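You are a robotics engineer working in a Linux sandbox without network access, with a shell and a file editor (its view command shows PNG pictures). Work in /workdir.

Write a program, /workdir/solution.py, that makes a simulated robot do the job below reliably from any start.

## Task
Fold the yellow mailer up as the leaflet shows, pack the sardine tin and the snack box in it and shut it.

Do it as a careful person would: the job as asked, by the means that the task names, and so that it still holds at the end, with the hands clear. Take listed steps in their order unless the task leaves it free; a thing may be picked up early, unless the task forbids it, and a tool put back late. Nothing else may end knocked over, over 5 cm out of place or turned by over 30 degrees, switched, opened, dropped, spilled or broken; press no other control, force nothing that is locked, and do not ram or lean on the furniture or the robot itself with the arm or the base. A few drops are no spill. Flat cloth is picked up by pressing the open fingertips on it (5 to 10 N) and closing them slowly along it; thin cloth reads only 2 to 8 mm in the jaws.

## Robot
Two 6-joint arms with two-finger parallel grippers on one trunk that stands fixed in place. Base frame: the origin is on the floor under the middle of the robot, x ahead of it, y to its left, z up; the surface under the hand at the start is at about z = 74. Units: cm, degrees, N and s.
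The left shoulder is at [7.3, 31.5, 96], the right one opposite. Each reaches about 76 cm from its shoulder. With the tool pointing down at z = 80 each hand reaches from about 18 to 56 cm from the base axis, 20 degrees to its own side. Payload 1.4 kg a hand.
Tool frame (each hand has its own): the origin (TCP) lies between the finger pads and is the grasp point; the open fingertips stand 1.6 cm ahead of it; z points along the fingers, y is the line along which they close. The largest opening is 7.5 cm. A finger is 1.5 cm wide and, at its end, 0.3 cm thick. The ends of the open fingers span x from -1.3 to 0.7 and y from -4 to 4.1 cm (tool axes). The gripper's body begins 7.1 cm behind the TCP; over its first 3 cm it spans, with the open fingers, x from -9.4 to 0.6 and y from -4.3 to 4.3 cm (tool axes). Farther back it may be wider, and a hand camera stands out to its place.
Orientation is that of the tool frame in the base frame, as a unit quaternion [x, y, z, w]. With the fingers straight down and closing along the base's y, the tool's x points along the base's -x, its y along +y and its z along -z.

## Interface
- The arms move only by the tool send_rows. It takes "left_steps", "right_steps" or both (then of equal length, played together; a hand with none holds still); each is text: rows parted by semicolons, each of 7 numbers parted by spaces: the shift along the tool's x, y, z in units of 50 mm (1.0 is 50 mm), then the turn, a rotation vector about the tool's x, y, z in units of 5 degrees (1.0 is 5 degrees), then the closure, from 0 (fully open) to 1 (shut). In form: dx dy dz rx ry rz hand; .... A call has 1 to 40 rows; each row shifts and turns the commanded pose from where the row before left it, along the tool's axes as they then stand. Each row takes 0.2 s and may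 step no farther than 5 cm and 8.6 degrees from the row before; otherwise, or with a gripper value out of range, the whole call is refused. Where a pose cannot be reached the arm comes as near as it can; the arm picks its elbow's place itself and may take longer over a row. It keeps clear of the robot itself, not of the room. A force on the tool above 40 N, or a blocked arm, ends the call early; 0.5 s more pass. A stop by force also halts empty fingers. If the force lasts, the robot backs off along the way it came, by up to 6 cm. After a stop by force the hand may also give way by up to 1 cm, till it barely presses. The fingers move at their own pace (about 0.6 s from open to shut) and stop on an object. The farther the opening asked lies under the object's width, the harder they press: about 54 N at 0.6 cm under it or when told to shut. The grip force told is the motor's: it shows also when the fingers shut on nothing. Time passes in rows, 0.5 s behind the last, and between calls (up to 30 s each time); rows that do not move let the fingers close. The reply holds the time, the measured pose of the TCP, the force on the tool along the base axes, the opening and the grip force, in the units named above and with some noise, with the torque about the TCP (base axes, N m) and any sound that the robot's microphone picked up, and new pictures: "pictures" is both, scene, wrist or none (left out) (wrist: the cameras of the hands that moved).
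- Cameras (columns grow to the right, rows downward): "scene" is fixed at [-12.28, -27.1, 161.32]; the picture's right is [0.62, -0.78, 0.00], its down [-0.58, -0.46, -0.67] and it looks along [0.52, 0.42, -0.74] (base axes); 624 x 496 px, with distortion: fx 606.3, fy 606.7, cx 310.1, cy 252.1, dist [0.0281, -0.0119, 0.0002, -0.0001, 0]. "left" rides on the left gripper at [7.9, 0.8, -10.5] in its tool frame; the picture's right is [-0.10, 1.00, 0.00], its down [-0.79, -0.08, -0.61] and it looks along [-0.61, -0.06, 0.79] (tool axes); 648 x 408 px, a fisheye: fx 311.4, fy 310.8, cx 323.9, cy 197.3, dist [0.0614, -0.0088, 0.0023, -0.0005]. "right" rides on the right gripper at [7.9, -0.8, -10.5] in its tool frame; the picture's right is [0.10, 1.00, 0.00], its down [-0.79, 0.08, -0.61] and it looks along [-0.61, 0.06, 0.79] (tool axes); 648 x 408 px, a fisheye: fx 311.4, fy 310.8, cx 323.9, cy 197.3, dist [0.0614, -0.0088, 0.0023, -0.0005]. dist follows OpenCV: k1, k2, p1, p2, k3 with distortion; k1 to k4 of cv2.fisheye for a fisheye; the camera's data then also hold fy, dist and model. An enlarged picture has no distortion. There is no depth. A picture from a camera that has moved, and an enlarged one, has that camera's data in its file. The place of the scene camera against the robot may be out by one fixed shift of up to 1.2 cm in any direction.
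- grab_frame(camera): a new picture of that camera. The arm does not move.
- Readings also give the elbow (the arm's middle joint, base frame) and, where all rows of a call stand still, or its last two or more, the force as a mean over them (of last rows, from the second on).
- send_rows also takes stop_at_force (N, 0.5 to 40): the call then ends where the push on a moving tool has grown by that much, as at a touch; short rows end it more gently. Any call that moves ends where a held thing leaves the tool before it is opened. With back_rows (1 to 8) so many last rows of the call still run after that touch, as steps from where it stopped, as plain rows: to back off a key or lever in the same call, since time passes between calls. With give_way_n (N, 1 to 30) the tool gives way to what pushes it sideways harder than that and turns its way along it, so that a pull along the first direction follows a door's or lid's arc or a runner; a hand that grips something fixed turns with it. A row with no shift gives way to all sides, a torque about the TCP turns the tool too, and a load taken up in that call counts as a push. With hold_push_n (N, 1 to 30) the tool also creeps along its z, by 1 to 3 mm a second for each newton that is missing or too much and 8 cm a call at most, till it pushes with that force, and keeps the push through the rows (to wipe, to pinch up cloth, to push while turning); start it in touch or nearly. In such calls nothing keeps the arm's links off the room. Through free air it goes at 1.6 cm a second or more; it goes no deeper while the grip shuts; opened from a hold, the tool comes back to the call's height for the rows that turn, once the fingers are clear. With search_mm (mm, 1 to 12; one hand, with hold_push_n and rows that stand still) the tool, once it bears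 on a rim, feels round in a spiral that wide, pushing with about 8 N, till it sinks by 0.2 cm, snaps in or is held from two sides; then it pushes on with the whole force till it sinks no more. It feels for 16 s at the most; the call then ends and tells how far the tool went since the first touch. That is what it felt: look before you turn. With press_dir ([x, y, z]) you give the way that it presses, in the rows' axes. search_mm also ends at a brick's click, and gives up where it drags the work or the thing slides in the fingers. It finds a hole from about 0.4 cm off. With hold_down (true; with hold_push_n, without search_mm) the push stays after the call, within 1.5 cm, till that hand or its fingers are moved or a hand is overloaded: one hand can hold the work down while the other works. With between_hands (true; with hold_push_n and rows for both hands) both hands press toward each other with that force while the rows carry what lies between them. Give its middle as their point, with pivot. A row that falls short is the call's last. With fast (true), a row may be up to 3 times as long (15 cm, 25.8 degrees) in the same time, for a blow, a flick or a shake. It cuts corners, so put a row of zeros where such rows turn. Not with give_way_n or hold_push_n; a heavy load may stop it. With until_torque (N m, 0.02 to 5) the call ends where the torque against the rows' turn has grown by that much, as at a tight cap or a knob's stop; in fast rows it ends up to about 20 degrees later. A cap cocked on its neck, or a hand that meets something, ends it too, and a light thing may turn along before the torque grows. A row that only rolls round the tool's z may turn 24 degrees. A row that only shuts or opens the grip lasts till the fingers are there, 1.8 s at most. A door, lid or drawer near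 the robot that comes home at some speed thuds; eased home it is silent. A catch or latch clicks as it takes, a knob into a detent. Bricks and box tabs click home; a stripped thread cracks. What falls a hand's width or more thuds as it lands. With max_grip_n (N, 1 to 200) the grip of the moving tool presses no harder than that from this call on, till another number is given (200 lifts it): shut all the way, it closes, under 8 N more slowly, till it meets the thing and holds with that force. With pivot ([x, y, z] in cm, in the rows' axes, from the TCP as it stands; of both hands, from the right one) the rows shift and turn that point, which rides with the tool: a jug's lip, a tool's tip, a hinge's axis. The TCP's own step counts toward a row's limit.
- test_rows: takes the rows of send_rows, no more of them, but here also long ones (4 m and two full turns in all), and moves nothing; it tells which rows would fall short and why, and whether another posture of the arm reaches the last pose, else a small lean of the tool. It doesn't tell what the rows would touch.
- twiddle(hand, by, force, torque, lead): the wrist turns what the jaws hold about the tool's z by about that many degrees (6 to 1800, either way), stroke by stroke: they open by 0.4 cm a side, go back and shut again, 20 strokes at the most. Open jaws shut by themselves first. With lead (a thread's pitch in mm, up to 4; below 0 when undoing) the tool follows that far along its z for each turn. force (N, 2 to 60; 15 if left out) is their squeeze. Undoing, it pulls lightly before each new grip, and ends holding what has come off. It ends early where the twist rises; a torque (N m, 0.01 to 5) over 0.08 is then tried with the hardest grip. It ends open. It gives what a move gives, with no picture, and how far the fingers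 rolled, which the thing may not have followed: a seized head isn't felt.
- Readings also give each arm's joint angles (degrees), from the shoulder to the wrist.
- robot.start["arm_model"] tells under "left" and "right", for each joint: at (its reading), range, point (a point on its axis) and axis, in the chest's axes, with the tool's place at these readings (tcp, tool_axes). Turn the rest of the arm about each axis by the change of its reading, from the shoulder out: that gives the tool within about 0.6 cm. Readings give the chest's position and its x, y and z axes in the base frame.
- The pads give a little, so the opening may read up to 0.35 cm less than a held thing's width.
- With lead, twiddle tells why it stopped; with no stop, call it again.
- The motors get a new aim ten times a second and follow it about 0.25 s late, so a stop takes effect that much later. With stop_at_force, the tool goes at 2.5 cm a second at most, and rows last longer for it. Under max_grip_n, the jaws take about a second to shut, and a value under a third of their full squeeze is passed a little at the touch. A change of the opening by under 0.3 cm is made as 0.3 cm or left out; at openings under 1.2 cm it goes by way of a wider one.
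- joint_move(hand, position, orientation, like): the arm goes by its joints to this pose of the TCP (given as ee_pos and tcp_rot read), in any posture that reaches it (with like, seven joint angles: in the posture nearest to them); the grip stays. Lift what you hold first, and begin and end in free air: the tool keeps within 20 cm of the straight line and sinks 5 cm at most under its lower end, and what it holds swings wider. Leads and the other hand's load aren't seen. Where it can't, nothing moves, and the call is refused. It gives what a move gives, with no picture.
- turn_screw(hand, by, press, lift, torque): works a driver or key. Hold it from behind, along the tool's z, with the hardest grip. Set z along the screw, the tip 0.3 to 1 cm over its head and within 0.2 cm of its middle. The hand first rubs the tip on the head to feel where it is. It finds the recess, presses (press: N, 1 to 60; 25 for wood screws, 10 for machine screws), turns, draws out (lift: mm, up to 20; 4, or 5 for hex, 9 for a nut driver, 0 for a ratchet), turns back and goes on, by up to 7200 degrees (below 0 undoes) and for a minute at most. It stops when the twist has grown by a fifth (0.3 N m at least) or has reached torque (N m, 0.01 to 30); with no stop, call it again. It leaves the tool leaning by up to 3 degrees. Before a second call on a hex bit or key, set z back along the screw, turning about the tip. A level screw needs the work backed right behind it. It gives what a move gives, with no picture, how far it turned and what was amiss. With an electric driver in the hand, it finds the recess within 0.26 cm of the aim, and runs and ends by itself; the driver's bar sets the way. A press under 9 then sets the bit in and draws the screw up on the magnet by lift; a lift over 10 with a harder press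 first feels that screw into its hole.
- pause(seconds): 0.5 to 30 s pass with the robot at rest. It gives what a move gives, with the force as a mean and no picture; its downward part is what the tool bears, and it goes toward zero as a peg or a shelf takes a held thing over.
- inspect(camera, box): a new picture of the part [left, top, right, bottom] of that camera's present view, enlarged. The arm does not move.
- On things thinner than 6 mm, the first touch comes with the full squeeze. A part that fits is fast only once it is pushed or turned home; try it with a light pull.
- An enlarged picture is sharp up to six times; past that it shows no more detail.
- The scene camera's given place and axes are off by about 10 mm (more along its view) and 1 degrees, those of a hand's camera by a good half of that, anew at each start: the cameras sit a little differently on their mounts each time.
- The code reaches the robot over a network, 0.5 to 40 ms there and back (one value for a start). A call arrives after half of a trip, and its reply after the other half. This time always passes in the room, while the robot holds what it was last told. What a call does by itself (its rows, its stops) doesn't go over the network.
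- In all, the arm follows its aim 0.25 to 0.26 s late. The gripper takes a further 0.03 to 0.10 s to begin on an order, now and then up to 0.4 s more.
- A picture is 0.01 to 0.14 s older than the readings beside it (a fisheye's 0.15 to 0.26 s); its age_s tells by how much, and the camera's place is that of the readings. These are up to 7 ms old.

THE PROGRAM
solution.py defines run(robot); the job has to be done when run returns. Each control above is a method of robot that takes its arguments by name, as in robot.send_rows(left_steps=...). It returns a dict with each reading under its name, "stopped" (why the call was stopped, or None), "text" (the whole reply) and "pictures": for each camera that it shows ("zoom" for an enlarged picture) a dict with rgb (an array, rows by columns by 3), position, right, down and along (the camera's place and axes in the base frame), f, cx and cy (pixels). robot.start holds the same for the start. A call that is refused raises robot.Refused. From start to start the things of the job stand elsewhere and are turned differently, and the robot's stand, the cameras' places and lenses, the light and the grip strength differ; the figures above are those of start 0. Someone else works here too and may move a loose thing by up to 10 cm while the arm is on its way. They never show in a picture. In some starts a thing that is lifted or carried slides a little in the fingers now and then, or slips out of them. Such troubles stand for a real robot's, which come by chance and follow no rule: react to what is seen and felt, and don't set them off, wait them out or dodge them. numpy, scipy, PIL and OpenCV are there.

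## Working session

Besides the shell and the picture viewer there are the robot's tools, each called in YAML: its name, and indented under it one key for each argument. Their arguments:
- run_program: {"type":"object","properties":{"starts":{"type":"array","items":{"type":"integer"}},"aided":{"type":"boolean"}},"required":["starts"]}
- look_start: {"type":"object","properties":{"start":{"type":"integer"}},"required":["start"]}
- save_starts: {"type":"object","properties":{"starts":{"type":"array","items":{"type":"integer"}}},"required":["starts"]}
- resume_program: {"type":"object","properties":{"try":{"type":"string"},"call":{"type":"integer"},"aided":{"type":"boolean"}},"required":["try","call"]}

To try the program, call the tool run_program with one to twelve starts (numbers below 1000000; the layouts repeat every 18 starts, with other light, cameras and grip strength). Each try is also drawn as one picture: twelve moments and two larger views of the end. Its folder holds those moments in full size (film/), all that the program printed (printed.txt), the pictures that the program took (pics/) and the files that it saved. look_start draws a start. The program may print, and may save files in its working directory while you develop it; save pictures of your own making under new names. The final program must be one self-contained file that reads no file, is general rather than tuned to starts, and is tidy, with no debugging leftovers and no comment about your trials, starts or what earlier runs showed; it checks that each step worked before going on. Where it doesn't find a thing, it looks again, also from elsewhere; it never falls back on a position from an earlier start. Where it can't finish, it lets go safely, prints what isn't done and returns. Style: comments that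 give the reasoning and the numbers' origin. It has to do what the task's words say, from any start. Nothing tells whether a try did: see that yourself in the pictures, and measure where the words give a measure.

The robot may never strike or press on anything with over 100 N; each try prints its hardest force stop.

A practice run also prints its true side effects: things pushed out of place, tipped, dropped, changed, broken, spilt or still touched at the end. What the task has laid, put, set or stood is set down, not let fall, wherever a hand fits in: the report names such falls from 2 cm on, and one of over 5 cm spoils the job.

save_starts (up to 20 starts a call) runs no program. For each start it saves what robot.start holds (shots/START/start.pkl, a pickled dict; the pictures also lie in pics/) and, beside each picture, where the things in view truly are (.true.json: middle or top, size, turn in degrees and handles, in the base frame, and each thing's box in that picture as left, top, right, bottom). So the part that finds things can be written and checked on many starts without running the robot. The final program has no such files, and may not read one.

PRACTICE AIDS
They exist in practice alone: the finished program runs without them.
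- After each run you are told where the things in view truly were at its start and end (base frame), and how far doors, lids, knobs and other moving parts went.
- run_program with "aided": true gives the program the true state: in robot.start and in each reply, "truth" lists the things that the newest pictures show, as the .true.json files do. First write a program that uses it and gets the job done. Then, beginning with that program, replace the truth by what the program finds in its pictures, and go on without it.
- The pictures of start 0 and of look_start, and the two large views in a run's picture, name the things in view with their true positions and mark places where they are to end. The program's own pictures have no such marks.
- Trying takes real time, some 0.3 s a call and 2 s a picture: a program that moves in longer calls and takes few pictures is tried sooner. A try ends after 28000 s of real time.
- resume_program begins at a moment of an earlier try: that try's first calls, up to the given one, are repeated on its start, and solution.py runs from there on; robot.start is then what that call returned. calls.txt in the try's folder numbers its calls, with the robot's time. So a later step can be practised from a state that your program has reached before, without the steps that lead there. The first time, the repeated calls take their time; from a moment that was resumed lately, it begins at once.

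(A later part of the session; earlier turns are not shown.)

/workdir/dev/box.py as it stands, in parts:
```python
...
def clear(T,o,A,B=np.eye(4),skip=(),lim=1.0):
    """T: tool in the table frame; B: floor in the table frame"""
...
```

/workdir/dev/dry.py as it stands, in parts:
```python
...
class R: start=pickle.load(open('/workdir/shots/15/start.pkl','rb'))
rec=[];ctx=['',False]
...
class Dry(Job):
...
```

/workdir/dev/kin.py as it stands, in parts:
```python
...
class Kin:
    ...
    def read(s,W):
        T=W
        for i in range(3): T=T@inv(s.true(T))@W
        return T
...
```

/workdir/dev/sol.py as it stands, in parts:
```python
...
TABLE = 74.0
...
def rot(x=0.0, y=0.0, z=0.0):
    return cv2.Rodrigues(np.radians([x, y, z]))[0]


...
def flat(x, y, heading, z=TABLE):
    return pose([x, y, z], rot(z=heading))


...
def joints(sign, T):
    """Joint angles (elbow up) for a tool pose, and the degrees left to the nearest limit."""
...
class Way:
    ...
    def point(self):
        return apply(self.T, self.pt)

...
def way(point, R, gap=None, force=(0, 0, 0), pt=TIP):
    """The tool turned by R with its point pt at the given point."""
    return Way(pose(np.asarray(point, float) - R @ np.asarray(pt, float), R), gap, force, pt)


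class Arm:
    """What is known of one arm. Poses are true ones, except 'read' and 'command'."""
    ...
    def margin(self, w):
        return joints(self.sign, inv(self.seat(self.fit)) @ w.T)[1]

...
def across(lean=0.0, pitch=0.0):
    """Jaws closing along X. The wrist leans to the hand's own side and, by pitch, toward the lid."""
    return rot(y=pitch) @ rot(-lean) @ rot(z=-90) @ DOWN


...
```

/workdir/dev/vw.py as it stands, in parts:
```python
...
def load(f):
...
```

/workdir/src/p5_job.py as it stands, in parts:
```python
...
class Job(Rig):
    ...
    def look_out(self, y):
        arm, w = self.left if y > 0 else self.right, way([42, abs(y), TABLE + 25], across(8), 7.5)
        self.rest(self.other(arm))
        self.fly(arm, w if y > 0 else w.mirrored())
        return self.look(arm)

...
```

```bash
cd /workdir; sed -n 331,600p src/p5_job.py; cat dev/h.py; cat dev/lg dev/py dev/build.sh
```

```text
        self.travel(arm, beside())

    def place_backstop(self, arm):
        self.travel(arm, [beside(), way([10, 19, 8], slanted(20), 0), backstop().moved(pose([3, 14, 1])), backstop().moved(pose([2, 0, 0.5]))])
        self.reach(arm, backstop(), step=1)

    def remove_backstop(self, arm):
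        self.travel(arm, [backstop().moved(pose([2, 0, 0.5])), backstop().moved(pose([3, 14, 1])), way([10, 19, 8], slanted(20)), beside()])

    def fold_tuck(self, arm):
        self.travel(arm, [tuck_grip(0, 4, 7).moved(pose([-5, 3, 0])), tuck_grip(0, 4, 5)])
        self.reach(arm, tuck_grip(0, 4))
        self.jaws(arm, 0, 30)
        self.go(arm, [tuck_grip(angle) for angle in (20, 40, 60, 80)], turn=4)
        self.wait(3)
        self.go(arm, [tuck_grip(angle).but(torque=[0, 0, 0]) for angle in (60, 44)], turn=4)
        self.jaws(arm, 3)
        self.go(arm, tuck_grip(44, 3, 9).but(torque=[0, 0, 0]))
        self.angles["tuck"] = 41

    def shut(self, arm):
        prop = self.other(arm)
        self.travel(arm, [way([-3, 8, 26], slanted(45, 25, -30), 7.5), corner_pinch(0, 41, 100, off=3)])
        self.reach(arm, corner_pinch(0, 41, 100, off=1))
        box, propped = self.box, self.where(prop)[0]
        for w in [corner_pinch(*row) for row in CORNER] + [lid_drive(*row) for row in DRIVE]:
            self.box = box @ pose([apply(inv(box) @ prop.true(), TIP)[0] - propped, 0, 0])
            self.settle(self.placed({arm: w, prop: backstop(max(0, w.force[0])).moved(inv(self.box) @ box)}),
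                        tries=2, within=0.45, gain=0.6, step=1, turn=4)
        arm.trim = np.zeros(6)
        for press in (6, 12):
            self.go(arm, lid_press(-0.8, press), step=1, still=2)
        self.go(arm, lid_press(-0.8, 0, 8))
        self.remove_backstop(prop)
        self.travel(arm, [lid_press(-0.8, 0, 14), beside()])
        self.angles.update(lid=90, tuck=90)

    # ---- the goods

    def hunt(self, item, views=()):
        """Finds the item in these pictures, or else by looking round, first where it was last."""
        found = [f for f in (find_item(view, item) for view in views) if f]
        last = 0 if item.frame is None else item.frame[1, 3]
        for y in sorted((sign * y for y in LOOKOUTS for sign in (1, -1)), key=lambda y: abs(y - 7 * np.sign(y) - last)):
            if not found:
                found = [f for f in (find_item(view, item) for view in (self.look_out(y), self.look_from_scene())) if f]
        if not found:
            raise Trouble(f"the {item.name} is not to be seen")
        item.frame = min(found, key=lambda f: f[1])[0]

    def awkward(self, arm, ways):
        """Infinite if a pose is out of reach or at the robot's body; else the more the hand may hit, the higher."""
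        corners = np.concatenate([apply(w.T, HAND_CORNERS) for w in ways])
        margin = min(arm.margin(w) for w in ways)
        if margin < 4 or (corners[:, 0] + 9 * (np.abs(corners[:, 1]) > 42)).min() < 17.5:
            return np.inf
        low = corners[corners[:, 2] < TABLE + 12]
        return 10 / margin + (1 - map_coordinates(self.free, [low[:, 0] - MAP_X[0], low[:, 1] - MAP_Y[0]], order=1)).sum()

    def slide(self, item):
        """An item that no hand can take is drawn nearer by the fingertips."""
        top = item.frame[:3, 3] + [0, 0, 2]
        arm = self.left if top[1] > 0 else self.right
        shift = np.array([46, 24 * arm.sign, top[2]]) - top
        shift *= min(1, 14 / length(shift))
        choices = []
        for lean in (0, 20, 42):
            for roll in (0, 45, -45, 90, -90):
                touch = way(top, self.viewpoint(arm, top, -lean, 0, 0, 0).T[:3, :3] @ rot(z=roll), 2.2)
                choices.append([touch.moved(pose(d)) for d in ([0, 0, 7], [0, 0, 0.7], [0, 0, 0], shift, shift + [0, 0, 7])])
        ways = min(choices, key=lambda ways: self.awkward(arm, ways))
        if self.awkward(arm, ways) == np.inf:
            raise Trouble(f"the {item.name} is out of reach")
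        self.fly(arm, ways[0])
        seen = find_item(self.look(arm), item, expected=True)
        if seen and length(seen[0][:2, 3] - top[:2]) > 1:
            item.frame = seen[0]
            return
        self.settle({arm: ways[1]})
        self.move({arm: ways[2].but(force=[0, 0, -4])}, step=0.2)
        self.move({arm: ways[3].but(force=[0, 0, -4])}, step=1)
        self.move({arm: [ways[3], ways[4]]})
        item.frame = pose(shift) @ item.frame
        self.hunt(item, [self.look(arm)])

    def pick(self, item):
        """Takes the item by its long sides and gives the arm and its lean, or None if it has to try again."""
        def grasp(turn, lean, back):
            """Drawn back, the hand also stands off to its camera's side, which brings the item to the picture's middle."""
            w = way([0, 0, 0.55 + 0.6 * sind(lean)], rot(z=turn) @ along(0, -lean), 7.5).moved(item.frame)
            return w.but(T=w.T @ pose([np.interp(back, [3.5, 5.5, 11], [0, 1.5, 3]), 0, -back]))

        cost, arm, turn, lean = min(((self.awkward(arm, [grasp(turn, lean, back) for back in (0, 11)]) + abs(lean - 15) / 30 - arm.sign,
                                      arm, turn, lean) for arm in self.arms for turn in (0, 180) for lean in (0, 15, 30, 42)),
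                                    key=lambda choice: choice[0])
        if cost == np.inf:
            return self.slide(item)
        self.rest(self.other(arm))
        for back in (11, 5.5):          # it may have been moved while the arm was on its way
            self.fly(arm, grasp(turn, lean, back))
            seen = find_item(self.look(arm), item, expected=True)
            if not seen:
                self.rest(arm)
                return self.hunt(item, [self.look(arm)])
            change = inv(item.frame) @ seen[0]
            item.frame = seen[0] @ flat(0, 0, 180 * (change[0, 0] < 0), 0)
            if length(change[:2, 3]) > 3 or abs(change[0, 1]) > sind(12):
                return None
        self.settle({arm: grasp(turn, lean, 3.5)})
        self.settle({arm: grasp(turn, lean, 0)}, step=1.5)
        self.jaws(arm, 0, item.grip)
        if abs(arm.opening - item.width + 0.1) < 0.4:
            return arm, lean
        self.release(arm, 7.5)

    def release(self, arm, gap):
        self.jaws(arm, gap)
        self.move({arm: arm.aim.but(T=pose([0, 0, 8]) @ arm.aim.T, force=[0, 0, 0])})

    def deliver(self, item, route):
        """Carries the item along route(arm, lean) and sets it down at its end. Gives the arm that did."""
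        for _ in range(10):
            held = self.pick(item)
            if not held:
                continue
            arm, (*path, down) = held[0], route(*held)
            try:
                self.move({arm: [arm.aim.moved(pose([0, 0, CARRY]))] + path}, step=2.5, turn=5)
                self.settle({arm: path[-1]})
                self.settle({arm: down.moved(pose([0, 0, 1.1]))}, step=1.5)
                self.move({arm: down.but(force=[0, 0, -2])}, step=0.4, still=1)
                if arm.opening < item.width - 0.6:
                    raise Trouble("the fingers are empty")
            except Trouble:
                item.frame = flat(*arm.true()[:2, 3], 0)
                self.release(arm, 7.5)
                self.rest(arm)
                self.hunt(item, [self.look(arm)])
                continue
            self.release(arm, item.width + 0.7)
            item.frame = flat(*down.point[:2], heading(down.T))
            return arm
        raise Trouble(f"the {item.name} can't be got hold of")

    def park(self, item, y):
        """The left hand lays it on the free bench to the far left. What it can't reach is first put in the middle."""
        def bare(x):
            return self.free[int(x - 7 - MAP_X[0]):int(x + 11 - MAP_X[0]), int(y - 5 - MAP_Y[0]):int(y + 6 - MAP_Y[0])].mean()

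        def route(arm, lean):
            x = max(range(30, 41), key=lambda x: bare(x) - 0.002 * abs(x - 33))
            points = [(36, 25, CARRY), (x, 38, CARRY), (x, y, CARRY), (x, y, 0)] if arm is self.left else [(38, -2, CARRY), (38, -2, 0.1)]
            return [way([px, py, TABLE + 0.3 + z], along(0, -lean)) for px, py, z in points]

        for _ in range(3):
            if self.deliver(item, route) is self.left:
                return
        raise Trouble(f"the {item.name} stays in the way")

    def pack(self, item, level):
        def route(arm, lean):
            ways = [way([x, y, z], across(lean, -4)) for x, y, z in ((-3, 30, CARRY), (-2.5, 19, 9), (-2, 0, 9), (0, 0, 9), (0, 0, level + 0.3))]
            return self.placed({arm: ways})[arm]

        arm = self.deliver(item, route)
        self.travel(arm, [way([-4, 0, 13], across(20, -4)), beside()])

    # ---- all in order

    def measure_room(self):
        """How far the bench is free: ahead, to the left and to the right."""
        cells = np.stack(np.meshgrid(MAP_X, MAP_Y, indexing="ij"), -1)
        bare = seen = 0
        for view in self.views:         # the steeper a view, the more it counts
            weight = 1 / (1 + (length(cells - view.camera[:2, 3]) / (view.camera[2, 3] - TABLE)) ** 2)
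            bare, seen = bare + weight * view.from_above(view.green), seen + weight * view.from_above(~(view.dark | view.yellow))
        free = (bare > 0.65 * seen) | (cv2.dilate(footprint(self.box).astype(np.uint8), np.ones((5, 5))) > 0)
        for item in self.items:
            free |= length(cells - item.frame[:2, 3]) < 8.5
        free = cv2.morphologyEx(free.astype(np.float32), cv2.MORPH_CLOSE, np.ones((3, 3)))
        self.free = cv2.blur(cv2.morphologyEx(free, cv2.MORPH_OPEN, np.ones((7, 7))), (3, 3))      # narrow gaps don't count
        ahead = self.free[:, np.abs(MAP_Y) < 24].mean(1)
        aside = self.free[(MAP_X > 42) & (MAP_X < 58)].mean(0)
        self.room = {"far": min(MAP_X[(MAP_X > 56) & (ahead < 0.93)], default=MAP_X[-1]),
                     "left": min(MAP_Y[(MAP_Y > 20) & (aside < 0.85)], default=MAP_Y[-1]),
                     "right": max(MAP_Y[(MAP_Y < -20) & (aside < 0.5)], default=MAP_Y[0])}

    def prepare(self):
        self.search()
        self.survey(FIRST_VIEWS)
        for item in self.items:
            self.hunt(item, self.views[::-1])
        self.measure_room()
        for item, y in zip(self.items, (47, 58)):
            self.park(item, y)
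        self.rest(self.left)
        self.locate_blank()
        # Turned so, the front wall can be tipped up across the left arm's plane, well clear of the robot.
        self.bring(40, -2, 50)
        self.survey(SECOND_VIEWS)

    def locate_blank(self):
        arm = self.left if self.box[1, 3] > -5 else self.right
        self.fly(arm, self.viewpoint(arm, self.box[:3, 3] + [2, 0, 0], -20, 0, 0, 18))
        self.measure(self.look(arm), {})
        self.rest(arm)

    def measure(self, view, loose):
        """Fits the mailer's model to the picture; if that fails from where it should be, then from places round it."""
        fits = []
        for dx, dy, turn in sorted(product((0, -4, 4), (0, -4, 4), (0, -14, 14)), key=np.count_nonzero):
            fit = Fit(self.box @ flat(dx, dy, turn, 0), self.angles, 0, 0)
            for reaches in ((32, 16, 8), (16, 8, 4)):
                fit = fit_outline(view, fit.frame, fit.angles, [2, 2, 0.1, 0.3, 0.3, 5], loose, reaches)
            fits.append(fit)
            if fit.count > 60 and fit.share > 0.65:
                break
        fit = self.fit = max(fits, key=lambda fit: fit.count)
        self.box, self.angles = flat(*fit.frame[:2, 3], heading(fit.frame)), fit.angles

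    def fill(self):
        self.carry(40, -3, 0)
        self.let_go()
        self.rest(self.right)
        self.locate(self.left, lid=4)
        self.rest(self.left)
        for item, level in zip(self.items, (CARD, CARD + 2)):
            self.pack(item, level)

    def fold_up(self):
        self.raise_front_wall()
        self.bring(38.5, -2, -2)
        self.take_hold(self.left)
        self.reach(self.left, self.held())
        self.locate(self.right)
        self.break_back_crease()
        self.carry(41, self.work_place(self.right), -15, 100)
        self.locate(self.right, back=6)
        self.raise_back_wall()
        for arm in (self.right, self.left):
            self.hold_for(arm, 39)
            self.locate(arm, back=5)
            self.fold_ears(arm)
            if self.angles["back"] < 86:
                self.straighten_back_wall(arm)
            self.roll_side(arm)

    def hold_for(self, arm, x, y=None):
        """The other hand holds the mailer where this one can work on it."""
        if self.holder is arm:
            self.let_go()
            self.travel(arm, beside())
        if self.holder is None:
            self.locate(self.other(arm))
            self.take_hold(self.other(arm))
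        self.carry(x, self.work_place(arm) if y is None else y, -2 * arm.sign)

    def close_up(self):
        for arm in (self.right, self.left):
            self.hold_for(arm, 40.5, -2 * arm.sign)
            self.locate(arm, lid=4)
            self.fold_wing(arm)
        self.carry(41, -2.5, -4)
        self.let_go()
        self.place_backstop(self.right)
        self.locate(self.left, lid=4)
        self.fold_tuck(self.left)
        self.shut(self.left)
"""harness: logging, truth, save/resume"""
import sol,pickle,sys,time,os
from sol import *
np.set_printoptions(suppress=True,precision=2,linewidth=220)
AB={'front wall':'FW','back wall':'BW','lid':'L','tuck flap':'T'}
for s_ in('left','right'):
    for n_,k_ in(('front ear','FE'),('back ear','BE'),('outer wall','O'),('wall top','P'),('inner wall','I'),('lid wing','W')): AB[f'{s_} {n_}']=s_[0]+k_
class Dev(Job):
    quiet=False
    def __init__(s,robot,load=None):
        s.f=open('log.txt','w');s.n=0;s.truth={};s.now={};s.note(robot.start);s.start=int(os.getcwd().split('start')[-1])
        if load:
            s.robot,s.reply=robot,robot.start
            vars(s).update(pickle.load(open(f'/workdir/runs/{load[0]:03d}_start{s.start}/{load[1]}.state','rb')));s.note(robot.start)
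            for a in s.arms: a.update(robot.start)
        else: super().__init__(robot)
    def save(s,name):
        pickle.dump({k:v for k,v in {**vars(s),'views':[]}.items() if k not in('robot','reply','f','start')},open(f'{name}.state','wb'));s.log('SAVED',name,s.n)
    def log(s,*a): print(*a,file=s.f,flush=True)
    def note(s,r):
        if 'truth' in r: s.now={t['name'].replace('yellow mailer ',''):t for t in r['truth']};s.truth.update(s.now)
    def call(s,control,**k):
        r=super().call(control,**k);s.n+=1;s.note(r)
        x=[l for l in r['text'].split('\n') if l and not l.startswith(('time','left_','right_','chest','left joints','right joints','stops so far','stopped in','picture','taken','left:','right:','scene:','zoom:'))]
        s.extra=getattr(s,'extra',[])+([r['stopped']] if r.get('stopped') else [])+[l[:150] for l in x];return r
    def truebox(s):
        t=s.truth['yellow mailer'];return s.gauge@flat(*t['centre'][:2],t['yaw']+90)
    def state(s):
        o=' '.join(f"{AB.get(n,n)}{t['now']:.0f}" for n,t in sorted(s.now.items()) if 'now' in t and abs(t['now'])>1.5 and not(n[0] in'lr' and n!='lid' and abs(t['now']-90)<2.6))
        t=s.now.get('yellow mailer')
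        if t and s.box is not None:
            D=inv(s.box)@s.truebox();o+=f" dM({D[0,3]:.1f},{D[1,3]:.1f},{heading(D):.0f})"+(f"t{t['tilt']}" if t['tilt'] else '')
        for n in('sardine tin','snack box'):
            if n in s.now:
                c=np.array(s.now[n]['centre']);k='_'+n
                if length(c-getattr(s,k,c*0))>1: o+=f" {n[:3]}{c.round(1).tolist()},{s.now[n]['yaw']:.0f}";setattr(s,k,c)
        return o
    def move(s,plan,**k):
        try: return super().move(plan,**k)
        finally:
            f=sys._getframe(1)
            while f.f_code.co_name in('go','fly','travel','move','settle','jaws','reach'): f=f.f_back
            if f.f_code.co_name!='look': s.show(f'{f.f_code.co_name}:{f.f_lineno}',plan)
    def jaws(s,arm,*a):
        super().jaws(arm,*a);s.show('jaws',[arm])
    def show(s,tag,arms=()):
        o='';B=s.box if s.box is not None else np.eye(4)
        for a in arms:
            p=apply(inv(B)@a.true(),a.aim.pt);e=p-apply(inv(B),a.aim.point);F=B[:3,:3].T@s.reply[a.name+'_force']
            o+=f" {a.name[0].upper()}({p[0]:.1f},{p[1]:.1f},{p[2]:.1f})"+(f"e({e[0]:.1f},{e[1]:.1f},{e[2]:.1f})" if length(e)>.35 else '')+(f"F({F[0]:.0f},{F[1]:.0f},{F[2]:.0f})" if length(F)>5 else '')+f" o{a.opening}"
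        s.log(f"#{s.n} {tag} t{s.reply['time']:.0f}{o} | {s.state()}",*s.extra);s.extra=[]
    def look(s,arm):
        v=super().look(arm);pickle.dump(dict(lens=v.lens,camera=v.camera,box=s.box,truth=s.truth,q=arm.q,angles=s.angles,gauge=s.gauge,tag=sys._getframe(2).f_code.co_name),open(f'v{s.n:03d}_{arm.name[0]}.pkl','wb'));return v
    def snap(s,name,c=(0,0,3),half=25):
        v=s.look_from_scene();p=apply(s.box,c);u=v.project(p);k=half*v.lens['f']/length(p-v.camera[:3,3])
        r=s.call('inspect',camera='scene',box=[int(b) for b in(max(0,u[0]-k),max(0,u[1]-k*.8),min(624,u[0]+k),min(496,u[1]+k*.8))]);cv2.imwrite(f's{s.n:03d}_{name}.png',r['pictures']['zoom']['rgb'][:,:,::-1])
    def cam(s,arm,name):
        v=s.look(arm);cv2.imwrite(f's{s.n:03d}_{name}.png',v.lens['rgb'][:,:,::-1]);return v
    def trueangles(s):
        M={'front wall':'front','back wall':'back','lid':'lid','tuck flap':'tuck'}
        for a in('left','right'):
            for n,k in(('front ear',)*2,('back ear',)*2,('outer wall','outer'),('wall top','top'),('inner wall','inner'),('lid wing','wing')): M[f'{a} {n}']=f'{a} {k}'
        return {M[n]:t['now'] for n,t in s.truth.items() if n in M}
    cheat=True;gauge=np.eye(4)
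    def measure(s,view,loose):
        b0=s.box;A0=dict(s.angles);r=super().measure(view,loose)
        if 'yellow mailer' not in s.truth: return r
        T=s.trueangles();D=inv(s.truebox())@s.box;D0=inv(s.truebox())@b0
        s.log(f"  MEASURE err({D[0,3]:.2f},{D[1,3]:.2f},{heading(D):.1f}) prior({D0[0,3]:.1f},{D0[1,3]:.1f},{heading(D0):.0f})",*[f"{n} {A0[n]:.0f}>{s.angles[n]:.1f}/{T.get(n,-99):.1f}" for n in loose],s.fit.count,round(s.fit.share,2))
        if s.cheat:
            if length(D[:2,3])>.8 or abs(heading(D))>3: s.box=s.truebox();s.log('  CHEAT box')
            for n in loose:
                if n in T and abs(T[n]-s.angles[n])>4: s.angles[n]=T[n];s.log('  CHEAT',n)
        return r
    def survey(s,v):
        t=time.process_time();super().survey(v);s.gauge=np.eye(4);D=inv(s.truebox())@s.box if s.truth else np.eye(4)
        s.log('SURVEY',[sum(v.arm is a and bool(v.blank) for v in s.views) for a in s.arms],'rms',np.sqrt(np.mean(s.misses**2)).round(2),'err',D[:2,3],round(heading(D),1),'cpu',round(time.process_time()-t))
        if s.truth: s.gauge=s.box@inv(s.truebox())@s.gauge
    def measure_room(s):
        super().measure_room();s.log('ROOM',{k:int(v) for k,v in s.room.items()});pickle.dump(([(v.lens,v.camera) for v in s.views],s.box,s.items,s.truth,s.free),open('room.pkl','wb'))
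#!/bin/bash
# lg try start [from-call [to-call]]
f=$(ls -d /workdir/runs/$(printf %03d $1)_start$2)/log.txt
awk -v a=${3:-0} -v b=${4:-99999} '/^#/{n=substr($1,2)+0} n>=a&&n<=b' $f | grep -vE '^#[0-9]+ (survey|rest):' | grep -vE '^\s+(~|\^|File "solution|try:)' | cut -c1-${W:-190}
#!/bin/bash
/workdir/dev/build.sh; PYTHONPATH=$PYTHONPATH:/workdir/dev exec python3 "$@"
#!/bin/bash
cat /workdir/src/p*.py > /workdir/dev/sol.py
```

```bash
cd /workdir; cat dev/dry.py; cat dev/vw.py; cat > /tmp/t.py <<'E'
from sol import *
import pickle
st=pickle.load(open('/workdir/shots/15/start.pkl','rb'))
a=Arm('left',st)
for y in (20,38,56):
  for x in (36,39,42):
    for t in (0,15,25,35):
        w=way([x,y,TABLE+25],rot(z=t)@across(8,-10),7.5);print(y,x,t,round(a.margin(w),1),end=' | ')
    print()
E
dev/py /tmp/t.py
```

```text
import sys;sys.path.insert(0,'/workdir/dev')
import sol,pickle,box as OB
from sol import *
np.set_printoptions(suppress=True,precision=1,linewidth=200)
class R: start=pickle.load(open('/workdir/shots/15/start.pkl','rb'))
rec=[];ctx=['',False]
_rows=Arm.rows_to
def rows_to(a,w):
    s=_rows(a,w);rec.append((a,w,ctx[0],ctx[1],J.box,dict(J.angles),J.other(a).aim,J.other(a).aim_q,a.aim_q,a.command));return s
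Arm.rows_to=rows_to
Arm.true=lambda a:a.aim.T if hasattr(a,"aim") else a.read
SPH=np.array([[np.cos(u)*np.cos(v),np.sin(u)*np.cos(v),np.sin(v)] for u in np.arange(0,6.28,.5) for v in(-1.57,-1,-.5,0,.5,1)])
def pts(a,w,q,d=.9):
    H=apply(w.T,OB.handpts(w.gap,d)[:,:3]);_,P,_=chain(a.sign,q)
    C=[P[4],P[3],(P[3]+P[4])/2]+[P[3]+(P[2]-P[3])*t for t in(.2,.4,.6,.8,1)]
    return H,np.concatenate([c+SPH*(4 if i<3 else 3.3) for i,c in enumerate(C)])
def pandist(n,Q):
    OB.PAN['_']=(0,0,0,PANELS[n][3]);return OB.pandist('_',Q)
class Dry(Job):
    def call(s,c,**k):
        for a in s.arms: a.opening=max(.22,a.aim.gap) if a.aim.gap!=2 else (6.5 if s.angles["front"]<25 else 4.3)
        return dict(text='',stopped=None)
    def move(s,plan,**k):
        f=sys._getframe(1);tr=False
        while f.f_code.co_name in('go','move','settle','jaws','reach','travel','rest','fly'): tr|=f.f_code.co_name=='fly';f=f.f_back
        ctx[:]=f'{f.f_code.co_name}:{f.f_lineno}',tr
        try: return super().move(plan,**k)
        except Trouble as e:
            print('TROUBLE',ctx[0],e,[[(joints(a.sign,w.T)[0].round().tolist()) for w in(ws if isinstance(ws,list) else [ws])] for a,ws in plan.items()])
            for a,ws in plan.items(): a.aim=(ws[-1] if isinstance(ws,list) else ws);a.aim=a.aim.but(gap=a.aim.gap if a.aim.gap is not None else 3)
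            return ''
    def look(s,a): pass
    def measure(s,*a): pass
def report(lim=1.5):
    from scipy.spatial import cKDTree
    out={}
    for a,w,tag,tr,B,A,ow,oq,q,C in rec:
        H,W=pts(a,w,q);o=out.setdefault((tag,a.name[0],round(B[1,3])),{});P=np.r_[H,W]
        def note(k,v,l):
            if v<l: o[k]=round(float(min(o.get(k,99),v)),1)
        note('ik',joints(a.sign,C)[1],5)
        Q=np.r_[apply(C,OB.handpts(w.gap,.9)[:,:3]),W];Q=Q[(Q[:,2]<88)&(np.abs(Q[:,1])<36)]
        if len(Q): note('body',Q[:,0].min(),18)
        note('other',cKDTree(np.concatenate(pts(J.other(a),ow,oq))).query(P)[0].min(),3)
        F=fold(A)
        for n in PANELS:
            if tr: note(n,pandist(n,apply(inv(B@F[n]),H)).min(),lim)
            note('W '+n,pandist(n,apply(inv(B@F[n]),W)).min(),1)
    for k,o in out.items():
        if o: print(k,o)
def sweep(sel=lambda t:True):
    Z=np.full((len(MAP_X),len(MAP_Y)),99.)
    for a,w,tag,tr,B,A,ow,oq,q,C in rec:
        if not sel(tag): continue
        P=np.concatenate(pts(a,w,q,.6));i=np.round(P[:,0]-MAP_X[0]).astype(int);j=np.clip(np.round(P[:,1]-MAP_Y[0]).astype(int),0,150);np.minimum.at(Z,(i,j),P[:,2]-TABLE)
    return Z
def setup(far=76,left=45,right=-40):
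    global J
    rec.clear();J=Dry(R);J.room=dict(left=left,right=right,far=far);J.box=flat(min(40,J.farthest(50)),-2,50);J.rest(*J.arms);rec.clear();return J
if __name__=='__main__':
    J=setup(*map(float,sys.argv[1:]));J.fold_up();J.carry(40,-3,0);J.let_go();J.rest(*J.arms);n=len(rec);J.close_up();report();print(len(rec)*.2,'s')
if __name__=='__main__' and 0:
    del rec[n:];Z=sweep()
    for x in range(72,18,-2): print(x,''.join((f'{int(max(0,z)):x}' if z<12 else '.') for z in Z[int(x-MAP_X[0]):int(x-MAP_X[0])+2,125:25:-1].min(0)))
    print('   '+''.join(f'{y:<10}' for y in range(50,-50,-10)))
import sys,glob,pickle,os;sys.path.insert(0,'/workdir/dev')
from sol import *
np.set_printoptions(suppress=True,precision=2,linewidth=220)
def mkview(l,c):
    v=View(l);v.camera=c;return v
def load(f):
    d=pickle.load(open(f,'rb'));d['view']=mkview(d['lens'],d['camera']);t=d['truth'].get('yellow mailer')
    d['true']=d.get('gauge',np.eye(4))@flat(*t['centre'][:2],t['yaw']+90) if t else None;d['name']=f.split('/')[-2][:3]+f.split('/')[-2][9:]+os.path.basename(f)[:-4];return d
def draw(v,frame=None,angles={},col=(255,0,255),im=None):
    if im is None: im=np.ascontiguousarray(v.lens['rgb'][:,:,::-1]).copy()
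    if frame is not None:
        F=panel_frames(angles);p,q,_=outline(F,apply(inv(frame),v.camera[:3,3]))
        for u in v.project(apply(frame,np.einsum('nij,nj->ni',F[p,:3,:3],q)+F[p,:3,3])): cv2.circle(im,tuple(np.round(u*8).astype(int)),8,col,-1,cv2.LINE_AA,3)
    return im
def mont(ims,names,cols=3,w=500,out='/tmp/v.png'):
    o=[]
    for im,n in zip(ims,names):
        im=cv2.resize(im,(w,int(w*ims[0].shape[0]/ims[0].shape[1])),interpolation=cv2.INTER_AREA);cv2.putText(im,n,(4,14),0,.45,(255,255,255),2);cv2.putText(im,n,(4,14),0,.45,(200,0,0),1);o.append(im)
    while len(o)%cols: o.append(o[0]*0)
    cv2.imwrite(out,np.vstack([np.hstack(o[i:i+cols]) for i in range(0,len(o),cols)]))
20 36 0 19.1 | 20 36 15 19.5 | 20 36 25 19.1 | 20 36 35 18.3 | 
20 39 0 18.4 | 20 39 15 18.8 | 20 39 25 18.3 | 20 39 35 17.4 | 
20 42 0 17.1 | 20 42 15 17.3 | 20 42 25 16.8 | 20 42 35 15.7 | 
38 36 0 14.6 | 38 36 15 17.2 | 38 36 25 18.5 | 38 36 35 19.2 | 
38 39 0 14.6 | 38 39 15 17.1 | 38 39 25 18.2 | 38 39 35 18.9 | 
38 42 0 13.8 | 38 42 15 16.2 | 38 42 25 17.2 | 38 42 35 17.6 | 
56 36 0 -13.8 | 56 36 15 3.0 | 56 36 25 11.4 | 56 36 35 13.2 | 
56 39 0 -10.8 | 56 39 15 5.9 | 56 39 25 9.7 | 56 39 35 11.4 | 
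56 42 0 -8.2 | 56 42 15 4.8 | 56 42 25 7.0 | 56 42 35 8.5 | 
```

```bash
cd /workdir; python3 - <<'E'
import re
p='src/p5_job.py';s=open(p).read()
s=s.replace("way([42, abs(y), TABLE + 25], across(8), 7.5)","way([40, abs(y), TABLE + 25], rot(z=abs(y) / 2) @ across(8, -10), 7.5)")
open(p,'w').write(s)
E
cat > /tmp/t.py <<'E'
import dry
from dry import *
for st in (1,4,5,11):
    R.start=pickle.load(open(f'/workdir/shots/{st}/start.pkl','rb'))
    rec.clear();J=dry.J=Dry(R);J.box=flat(200,0,0)
    for y in (38,-38,20,-20,56,-56,38): J.look_out(y)
    print(st,len(rec),min(joints(r[0].sign,r[-1])[1] for r in rec),min(r[1].point[2] for r in rec))
E
dev/py /tmp/t.py
```

```text
1 90 7.9618598760984725 94.0
4 91 9.477560384079453 93.71245453545508
5 90 9.477560384079467 93.9158121340117
11 95 9.477560384079425 94.0
```

run_program:
  starts: [1,4,5,11]
  aided: true

```text
start 1: the program ran to its end; ended at 205 s after 188 calls; force stops 0; side effects: none; picture: runs/068_start1/film.png
truly, at the start (base frame, cm): yellow mailer middle [32.8, -5.6, 74.1], turned -96.0 degrees; sardine tin middle [54.8, 18.3, 75.0], turned -156.0 degrees; yellow mailer inside top [33.2, -5.7, 74.3], turned -96.0 degrees; snack box middle [62.7, -32.1, 75.0], turned -28.0 degrees; saltine stack middle [45.2, 43.2, 78.3], turned -83.0 degrees; tomato paste can middle [45.2, 52.0, 78.3], turned -83.0 degrees; salsa jar middle [54.0, 43.2, 78.0], turned -97.0 degrees; saltine stack middle [54.0, 52.0, 78.3], turned -97.0 degrees; drying sachet pack middle [49.2, -56.0, 79.2], turned -83.0 degrees; yellow mailer right inner wall middle [30.5, -25.9, 74.1], turned to 0.0 degrees (shut 90.0, open 0.0); yellow mailer right wall top middle [30.9, -22.5, 74.1], turned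 to 0.0 degrees (shut 90.0, open 0.0); yellow mailer left inner wall middle [35.1, 14.7, 74.1], turned to 0.0 degrees (shut 90.0, open 0.0); tomato paste can middle [62.8, 43.2, 78.3], turned -97.0 degrees; bag clip pack middle [57.2, -53.5, 79.2], turned -86.0 degrees; yellow mailer left wall top middle [34.7, 11.3, 74.1], turned to 0.0 degrees (shut 90.0, open 0.0); yellow mailer right outer wall middle [31.3, -19.0, 74.1], turned to 0.0 degrees (shut 90.0, open 0.0)
truly, at the end (base frame, cm): yellow mailer middle [32.8, -5.6, 74.1], turned -96.0 degrees; sardine tin middle [30.5, 47.2, 75.0], turned 180.0 degrees; snack box middle [62.7, -32.1, 75.0], turned -28.0 degrees; saltine stack middle [45.2, 43.2, 78.3], turned -83.0 degrees; tomato paste can middle [45.2, 52.0, 78.3], turned -83.0 degrees; yellow mailer right inner wall middle [30.5, -25.9, 74.1], turned to 0.0 degrees (shut 90.0, open 0.0); salsa jar middle [54.0, 43.2, 78.0], turned -97.0 degrees; drying sachet pack middle [49.2, -56.0, 79.2], turned -83.0 degrees; yellow mailer right wall top middle [30.9, -22.5, 74.1], turned to 0.0 degrees (shut 90.0, open 0.0); yellow mailer left inner wall middle [35.1, 14.7, 74.1], turned to 0.0 degrees (shut 90.0, open 0.0); yellow mailer right back ear middle [40.5, -19.3, 74.1], turned to 0.0 degrees (shut 90.0, open 0.0); saltine stack middle [54.0, 52.0, 78.3], turned -97.0 degrees; bag clip pack middle [57.2, -53.5, 79.2], turned -86.0 degrees; yellow mailer right outer wall middle [31.3, -19.0, 74.1], turned to 0.0 degrees (shut 90.0, open 0.0); yellow mailer right lid wing middle [49.9, -19.2, 74.1], turned to 0.0 degrees (shut 90.0, open 0.0); yellow mailer left wall top middle [34.7, 11.3, 74.1], turned to 0.0 degrees (shut 90.0, open 0.0)
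truly, parts that move: yellow mailer right inner wall turns from 90 (shut) to 0 (open) degrees: 0 at the start, 0 to 0 on the way, 0 at the end; yellow mailer right wall top turns from 90 (shut) to 0 (open) degrees: 0 at the start, 0 to 0 on the way, 0 at the end; yellow mailer left inner wall turns from 90 (shut) to 0 (open) degrees: 0 at the start, 0 to 0 on the way, 0 at the end; yellow mailer left wall top turns from 90 (shut) to 0 (open) degrees: 0 at the start, 0 to 0 on the way, 0 at the end; yellow mailer right outer wall turns from 90 (shut) to 0 (open) degrees: 0 at the start, 0 to 0 on the way, 0 at the end; yellow mailer right back ear turns from 90 (shut) to 0 (open) degrees: 0 at the start, 0 to 0 on the way, 0 at the end; yellow mailer right front ear turns from 90 (shut) to 0 (open) degrees: -0 at the start, -0 to -0 on the way, -0 at the end; yellow mailer right lid wing turns from 90 (shut) to 0 (open) degrees: 0 at the start, 0 to 0 on the way, 0 at the end

start 4: the program ran to its end; ended at 574 s after 356 calls; force stops 1, the hardest at 41 N; side effects: mailer front is still touched; mailer right side is still touched; mailer right inner is still touched; mailer right roll is still touched; picture: runs/068_start4/film.png
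truly, at the start (base frame, cm): yellow mailer middle [34.2, -0.4, 74.2], turned -88.0 degrees; sardine tin middle [45.8, 15.1, 75.3], turned -86.0 degrees; yellow mailer inside top [34.6, -0.3, 74.3], turned -88.0 degrees; snack box middle [53.3, -36.1, 75.0], turned -92.0 degrees; tomato paste can middle [45.2, 47.0, 78.3], turned -83.0 degrees; saltine stack middle [45.2, 38.2, 78.3], turned -83.0 degrees; drying sachet pack middle [49.2, -61.0, 79.2], turned -83.0 degrees; saltine stack middle [54.0, 47.0, 78.3], turned -97.0 degrees; salsa jar middle [54.0, 38.2, 78.0], turned -97.0 degrees; bag clip pack middle [57.2, -58.5, 79.2], turned -86.0 degrees; yellow mailer left inner wall middle [33.3, 20.0, 74.2], turned to -0.0 degrees (shut 90.0, open 0.0); crossbar middle [45.2, -80.0, 75.2], turned -90.0 degrees; yellow mailer left wall top middle [33.5, 16.6, 74.2], turned to -0.0 degrees (shut 90.0, open 0.0); storage caddy middle [51.2, 64.5, 77.0], turned -90.0 degrees; yellow mailer left outer wall middle [33.6, 13.1, 74.2], turned to -0.0 degrees (shut 90.0, open 0.0); yellow mailer left front ear middle [24.5, 12.0, 74.2], turned to -0.0 degrees (shut 90.0, open 0.0)
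truly, at the end (base frame, cm): yellow mailer middle [39.4, 1.4, 74.2], turned -87.0 degrees; sardine tin middle [33.2, 46.7, 75.0], turned -1.0 degrees; yellow mailer inside top [39.8, 1.4, 74.4], turned -87.0 degrees; snack box middle [32.9, 57.5, 75.0], turned -1.0 degrees; yellow mailer right outer wall middle [39.9, -9.0, 77.4], turned to 89.9 degrees (shut 90.0, open 0.0); yellow mailer right inner wall middle [39.9, -8.3, 77.6], turned to 109.5 degrees (shut 90.0, open 0.0); yellow mailer right back ear middle [43.6, -8.5, 77.6], turned to 89.6 degrees (shut 90.0, open 0.0); yellow mailer right wall top middle [39.9, -8.6, 80.6], turned to 70.5 degrees (shut 90.0, open 0.0); yellow mailer right front ear middle [36.6, -8.8, 77.2], turned to 89.6 degrees (shut 90.0, open 0.0); yellow mailer front wall middle [33.3, 1.1, 77.3], turned to 91.3 degrees (shut 90.0, open 0.0); yellow mailer left front ear middle [32.7, 13.8, 77.2], turned to 0.1 degrees (shut 90.0, open 0.0); yellow mailer left outer wall middle [38.8, 14.9, 74.2], turned to 0.6 degrees (shut 90.0, open 0.0); yellow mailer back wall middle [45.9, 1.7, 77.4], turned to 83.2 degrees (shut 90.0, open 0.0); yellow mailer right lid wing middle [47.2, -9.8, 86.6], turned to 5.6 degrees (shut 90.0, open 0.0); yellow mailer left wall top middle [38.6, 18.3, 74.3], turned to 1.2 degrees (shut 90.0, open 0.0); yellow mailer left back ear middle [45.3, 14.4, 77.3], turned to -1.1 degrees (shut 90.0, open 0.0)
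truly, parts that move: yellow mailer left inner wall turns from 90 (shut) to 0 (open) degrees: -0 at the start, -0 to -0 on the way, 0 at the end; yellow mailer left wall top turns from 90 (shut) to 0 (open) degrees: -0 at the start, -0 to 1.2 on the way, 1.2 at the end; yellow mailer left outer wall turns from 90 (shut) to 0 (open) degrees: -0 at the start, -0 to 2.3 on the way, 0.6 at the end; yellow mailer left front ear turns from 90 (shut) to 0 (open) degrees: -0 at the start, -0 to 0.1 on the way, 0.1 at the end; yellow mailer right inner wall turns from 90 (shut) to 0 (open) degrees: 0 at the start, 0 to 112 on the way, 109.5 at the end; yellow mailer right wall top turns from 90 (shut) to 0 (open) degrees: 0 at the start, 0 to 70.8 on the way, 70.5 at the end; yellow mailer right outer wall turns from 90 (shut) to 0 (open) degrees: 0 at the start, 0 to 90.4 on the way, 89.9 at the end; yellow mailer right front ear turns from 90 (shut) to 0 (open) degrees: 0 at the start, 0 to 157.2 on the way, 89.6 at the end

start 5: the program ran to its end; ended at 168 s after 150 calls; force stops 0; side effects: none; picture: runs/068_start5/film.png
truly, at the start (base frame, cm): yellow mailer middle [33.3, -17.0, 74.1], turned -127.0 degrees; sardine tin middle [49.4, 14.5, 75.0], turned 140.0 degrees; yellow mailer inside top [33.7, -17.2, 74.3], turned -127.0 degrees; snack box middle [70.7, -37.0, 75.0], turned 70.0 degrees; yellow mailer right outer wall middle [25.3, -27.8, 74.1], turned to 0.0 degrees (shut 90.0, open 0.0); yellow mailer right back ear middle [33.1, -32.7, 74.1], turned to 0.0 degrees (shut 90.0, open 0.0); yellow mailer right wall top middle [23.2, -30.6, 74.1], turned to 0.0 degrees (shut 90.0, open 0.0); tomato paste can middle [50.2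, 42.0, 78.3], turned -83.0 degrees; saltine stack middle [50.2, 33.2, 78.3], turned -83.0 degrees; yellow mailer right inner wall middle [21.2, -33.4, 74.1], turned to 0.0 degrees (shut 90.0, open 0.0); yellow mailer back wall middle [40.8, -22.5, 74.1], turned to -0.0 degrees (shut 90.0, open 0.0); yellow mailer right front ear middle [18.4, -21.7, 74.1], turned to -0.0 degrees (shut 90.0, open 0.0); yellow mailer front wall middle [25.9, -11.4, 74.1], turned to 0.0 degrees (shut 90.0, open 0.0); yellow mailer right lid wing middle [41.3, -37.3, 74.1], turned to 0.0 degrees (shut 90.0, open 0.0); yellow mailer lid middle [48.1, -28.0, 74.1], turned to -0.0 degrees (shut 90.0, open 0.0); saltine stack middle [59.0, 42.0, 78.3], turned -97.0 degrees
truly, at the end (base frame, cm): yellow mailer middle [30.1, -15.7, 74.1], turned -125.0 degrees; sardine tin middle [34.0, 46.7, 75.0], turned 180.0 degrees; yellow mailer inside top [30.4, -16.0, 74.3], turned -125.0 degrees; snack box middle [59.8, -30.9, 75.0], turned 65.0 degrees; yellow mailer right back ear middle [30.3, -31.4, 74.2], turned to 0.0 degrees (shut 90.0, open 0.0); yellow mailer right lid wing middle [38.7, -35.8, 74.2], turned to 0.0 degrees (shut 90.0, open 0.0); yellow mailer right wall top middle [20.3, -29.6, 74.1], turned to 0.0 degrees (shut 90.0, open 0.0); yellow mailer right inner wall middle [18.4, -32.5, 74.2], turned to 0.0 degrees (shut 90.0, open 0.0); yellow mailer right outer wall middle [22.3, -26.8, 74.1], turned to -0.0 degrees (shut 90.0, open 0.0); saltine stack middle [50.2, 33.2, 78.3], turned -83.0 degrees; tomato paste can middle [50.2, 42.0, 78.3], turned -83.0 degrees; yellow mailer back wall middle [37.7, -21.1, 74.1], turned to -0.0 degrees (shut 90.0, open 0.0); yellow mailer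 lid middle [45.2, -26.3, 74.1], turned to 0.0 degrees (shut 90.0, open 0.0); yellow mailer right front ear middle [15.3, -20.9, 74.2], turned to 0.0 degrees (shut 90.0, open 0.0); yellow mailer tuck flap middle [52.4, -31.3, 74.1], turned to -0.0 degrees (shut 90.0, open 0.0); saltine stack middle [59.0, 42.0, 78.3], turned -97.0 degrees
truly, parts that move: yellow mailer right outer wall turns from 90 (shut) to 0 (open) degrees: 0 at the start, 0 to 0 on the way, -0 at the end; yellow mailer right back ear turns from 90 (shut) to 0 (open) degrees: 0 at the start, 0 to 0 on the way, 0 at the end; yellow mailer right wall top turns from 90 (shut) to 0 (open) degrees: 0 at the start, 0 to 0 on the way, 0 at the end; yellow mailer right inner wall turns from 90 (shut) to 0 (open) degrees: 0 at the start, 0 to 0 on the way, 0 at the end; yellow mailer back wall turns from 90 (shut) to 0 (open) degrees: -0 at the start, -0 to -0 on the way, -0 at the end; yellow mailer right front ear turns from 90 (shut) to 0 (open) degrees: -0 at the start, -0 to -0 on the way, 0 at the end; yellow mailer front wall turns from 90 (shut) to 0 (open) degrees: 0 at the start, 0 to 0 on the way, 0 at the end; yellow mailer right lid wing turns from 90 (shut) to 0 (open) degrees: 0 at the start, 0 to 0 on the way, 0 at the end

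start 11: the program ran to its end; ended at 894 s after 593 calls; force stops 0; side effects: none; picture: runs/068_start11/film.png
truly, at the start (base frame, cm): yellow mailer middle [45.5, 16.3, 74.2], turned -136.0 degrees; sardine tin middle [49.7, 37.9, 75.0], turned -22.0 degrees; yellow mailer inside top [45.8, 16.0, 74.3], turned -136.0 degrees; snack box middle [25.4, -26.3, 75.0], turned 37.0 degrees; yellow mailer right inner wall middle [30.9, 2.0, 74.2], turned to -0.0 degrees (shut 90.0, open 0.0); yellow mailer right wall top middle [33.4, 4.4, 74.2], turned to -0.0 degrees (shut 90.0, open 0.0); yellow mailer right outer wall middle [35.9, 6.8, 74.2], turned to 0.0 degrees (shut 90.0, open 0.0); tomato paste can middle [45.2, 62.0, 78.3], turned -83.0 degrees; yellow mailer right back ear middle [42.8, 0.8, 74.2], turned to -0.0 degrees (shut 90.0, open 0.0); saltine stack middle [45.2, 53.2, 78.3], turned -83.0 degrees; yellow mailer right front ear middle [30.0, 13.9, 74.2], turned to -0.0 degrees (shut 90.0, open 0.0); yellow mailer right lid wing middle [50.2, -5.1, 74.2], turned to -0.0 degrees (shut 90.0, open 0.0); saltine stack middle [54.0, 62.0, 78.3], turned -97.0 degrees; salsa jar middle [54.0, 53.2, 78.0], turned -97.0 degrees; yellow mailer back wall middle [52.0, 9.6, 74.2], turned to 0.0 degrees (shut 90.0, open 0.0); yellow mailer front wall middle [39.0, 22.9, 74.2], turned to -0.0 degrees (shut 90.0, open 0.0)
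truly, at the end (base frame, cm): yellow mailer middle [40.0, -2.9, 74.1], turned -96.0 degrees; sardine tin middle [39.5, -3.1, 75.3], turned -97.0 degrees; yellow mailer inside top [40.4, -2.9, 74.3], turned -96.0 degrees; snack box middle [39.5, -3.0, 77.3], turned -97.0 degrees; yellow mailer right wall top middle [38.9, -12.8, 80.5], turned to 85.8 degrees (shut 90.0, open 0.0); yellow mailer right outer wall middle [38.9, -13.1, 77.3], turned to 89.6 degrees (shut 90.0, open 0.0); yellow mailer left wall top middle [41.1, 7.1, 80.5], turned to 89.2 degrees (shut 90.0, open 0.0); yellow mailer right lid wing middle [38.8, -11.8, 78.6], turned to 93.6 degrees (shut 90.0, open 0.0); yellow mailer right inner wall middle [39.0, -12.4, 77.4], turned to 93.5 degrees (shut 90.0, open 0.0); yellow mailer left outer wall middle [41.2, 7.4, 77.3], turned to 89.6 degrees (shut 90.0, open 0.0); yellow mailer left lid wing middle [40.8, 6.3, 78.6], turned to 90.5 degrees (shut 90.0, open 0.0); drying sachet pack middle [49.2, -46.0, 79.2], turned -83.0 degrees; bag clip pack middle [57.2, -43.5, 79.2], turned -84.0 degrees; yellow mailer lid middle [40.1, -2.9, 81.0], turned to 84.0 degrees (shut 90.0, open 0.0); yellow mailer tuck flap middle [34.2, -2.2, 78.6], turned to 95.0 degrees (shut 90.0, open 0.0); saltine stack middle [45.2, 53.2, 78.3], turned -83.0 degrees
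truly, parts that move: yellow mailer right inner wall turns from 90 (shut) to 0 (open) degrees: -0 at the start, -0 to 111 on the way, 93.5 at the end; yellow mailer right wall top turns from 90 (shut) to 0 (open) degrees: -0 at the start, -0 to 86.8 on the way, 85.8 at the end; yellow mailer right outer wall turns from 90 (shut) to 0 (open) degrees: 0 at the start, 0 to 90.4 on the way, 89.6 at the end; yellow mailer right back ear turns from 90 (shut) to 0 (open) degrees: -0 at the start, -9.9 to 152.5 on the way, 89.5 at the end; yellow mailer right front ear turns from 90 (shut) to 0 (open) degrees: -0 at the start, -0 to 161 on the way, 89.5 at the end; yellow mailer right lid wing turns from 90 (shut) to 0 (open) degrees: -0 at the start, -0 to 160 on the way, 93.6 at the end; yellow mailer back wall turns from 90 (shut) to 0 (open) degrees: 0 at the start, 0 to 140.7 on the way, 91.2 at the end; yellow mailer front wall turns from 90 (shut) to 0 (open) degrees: -0 at the start, -0 to 115.5 on the way, 88.9 at the end
```

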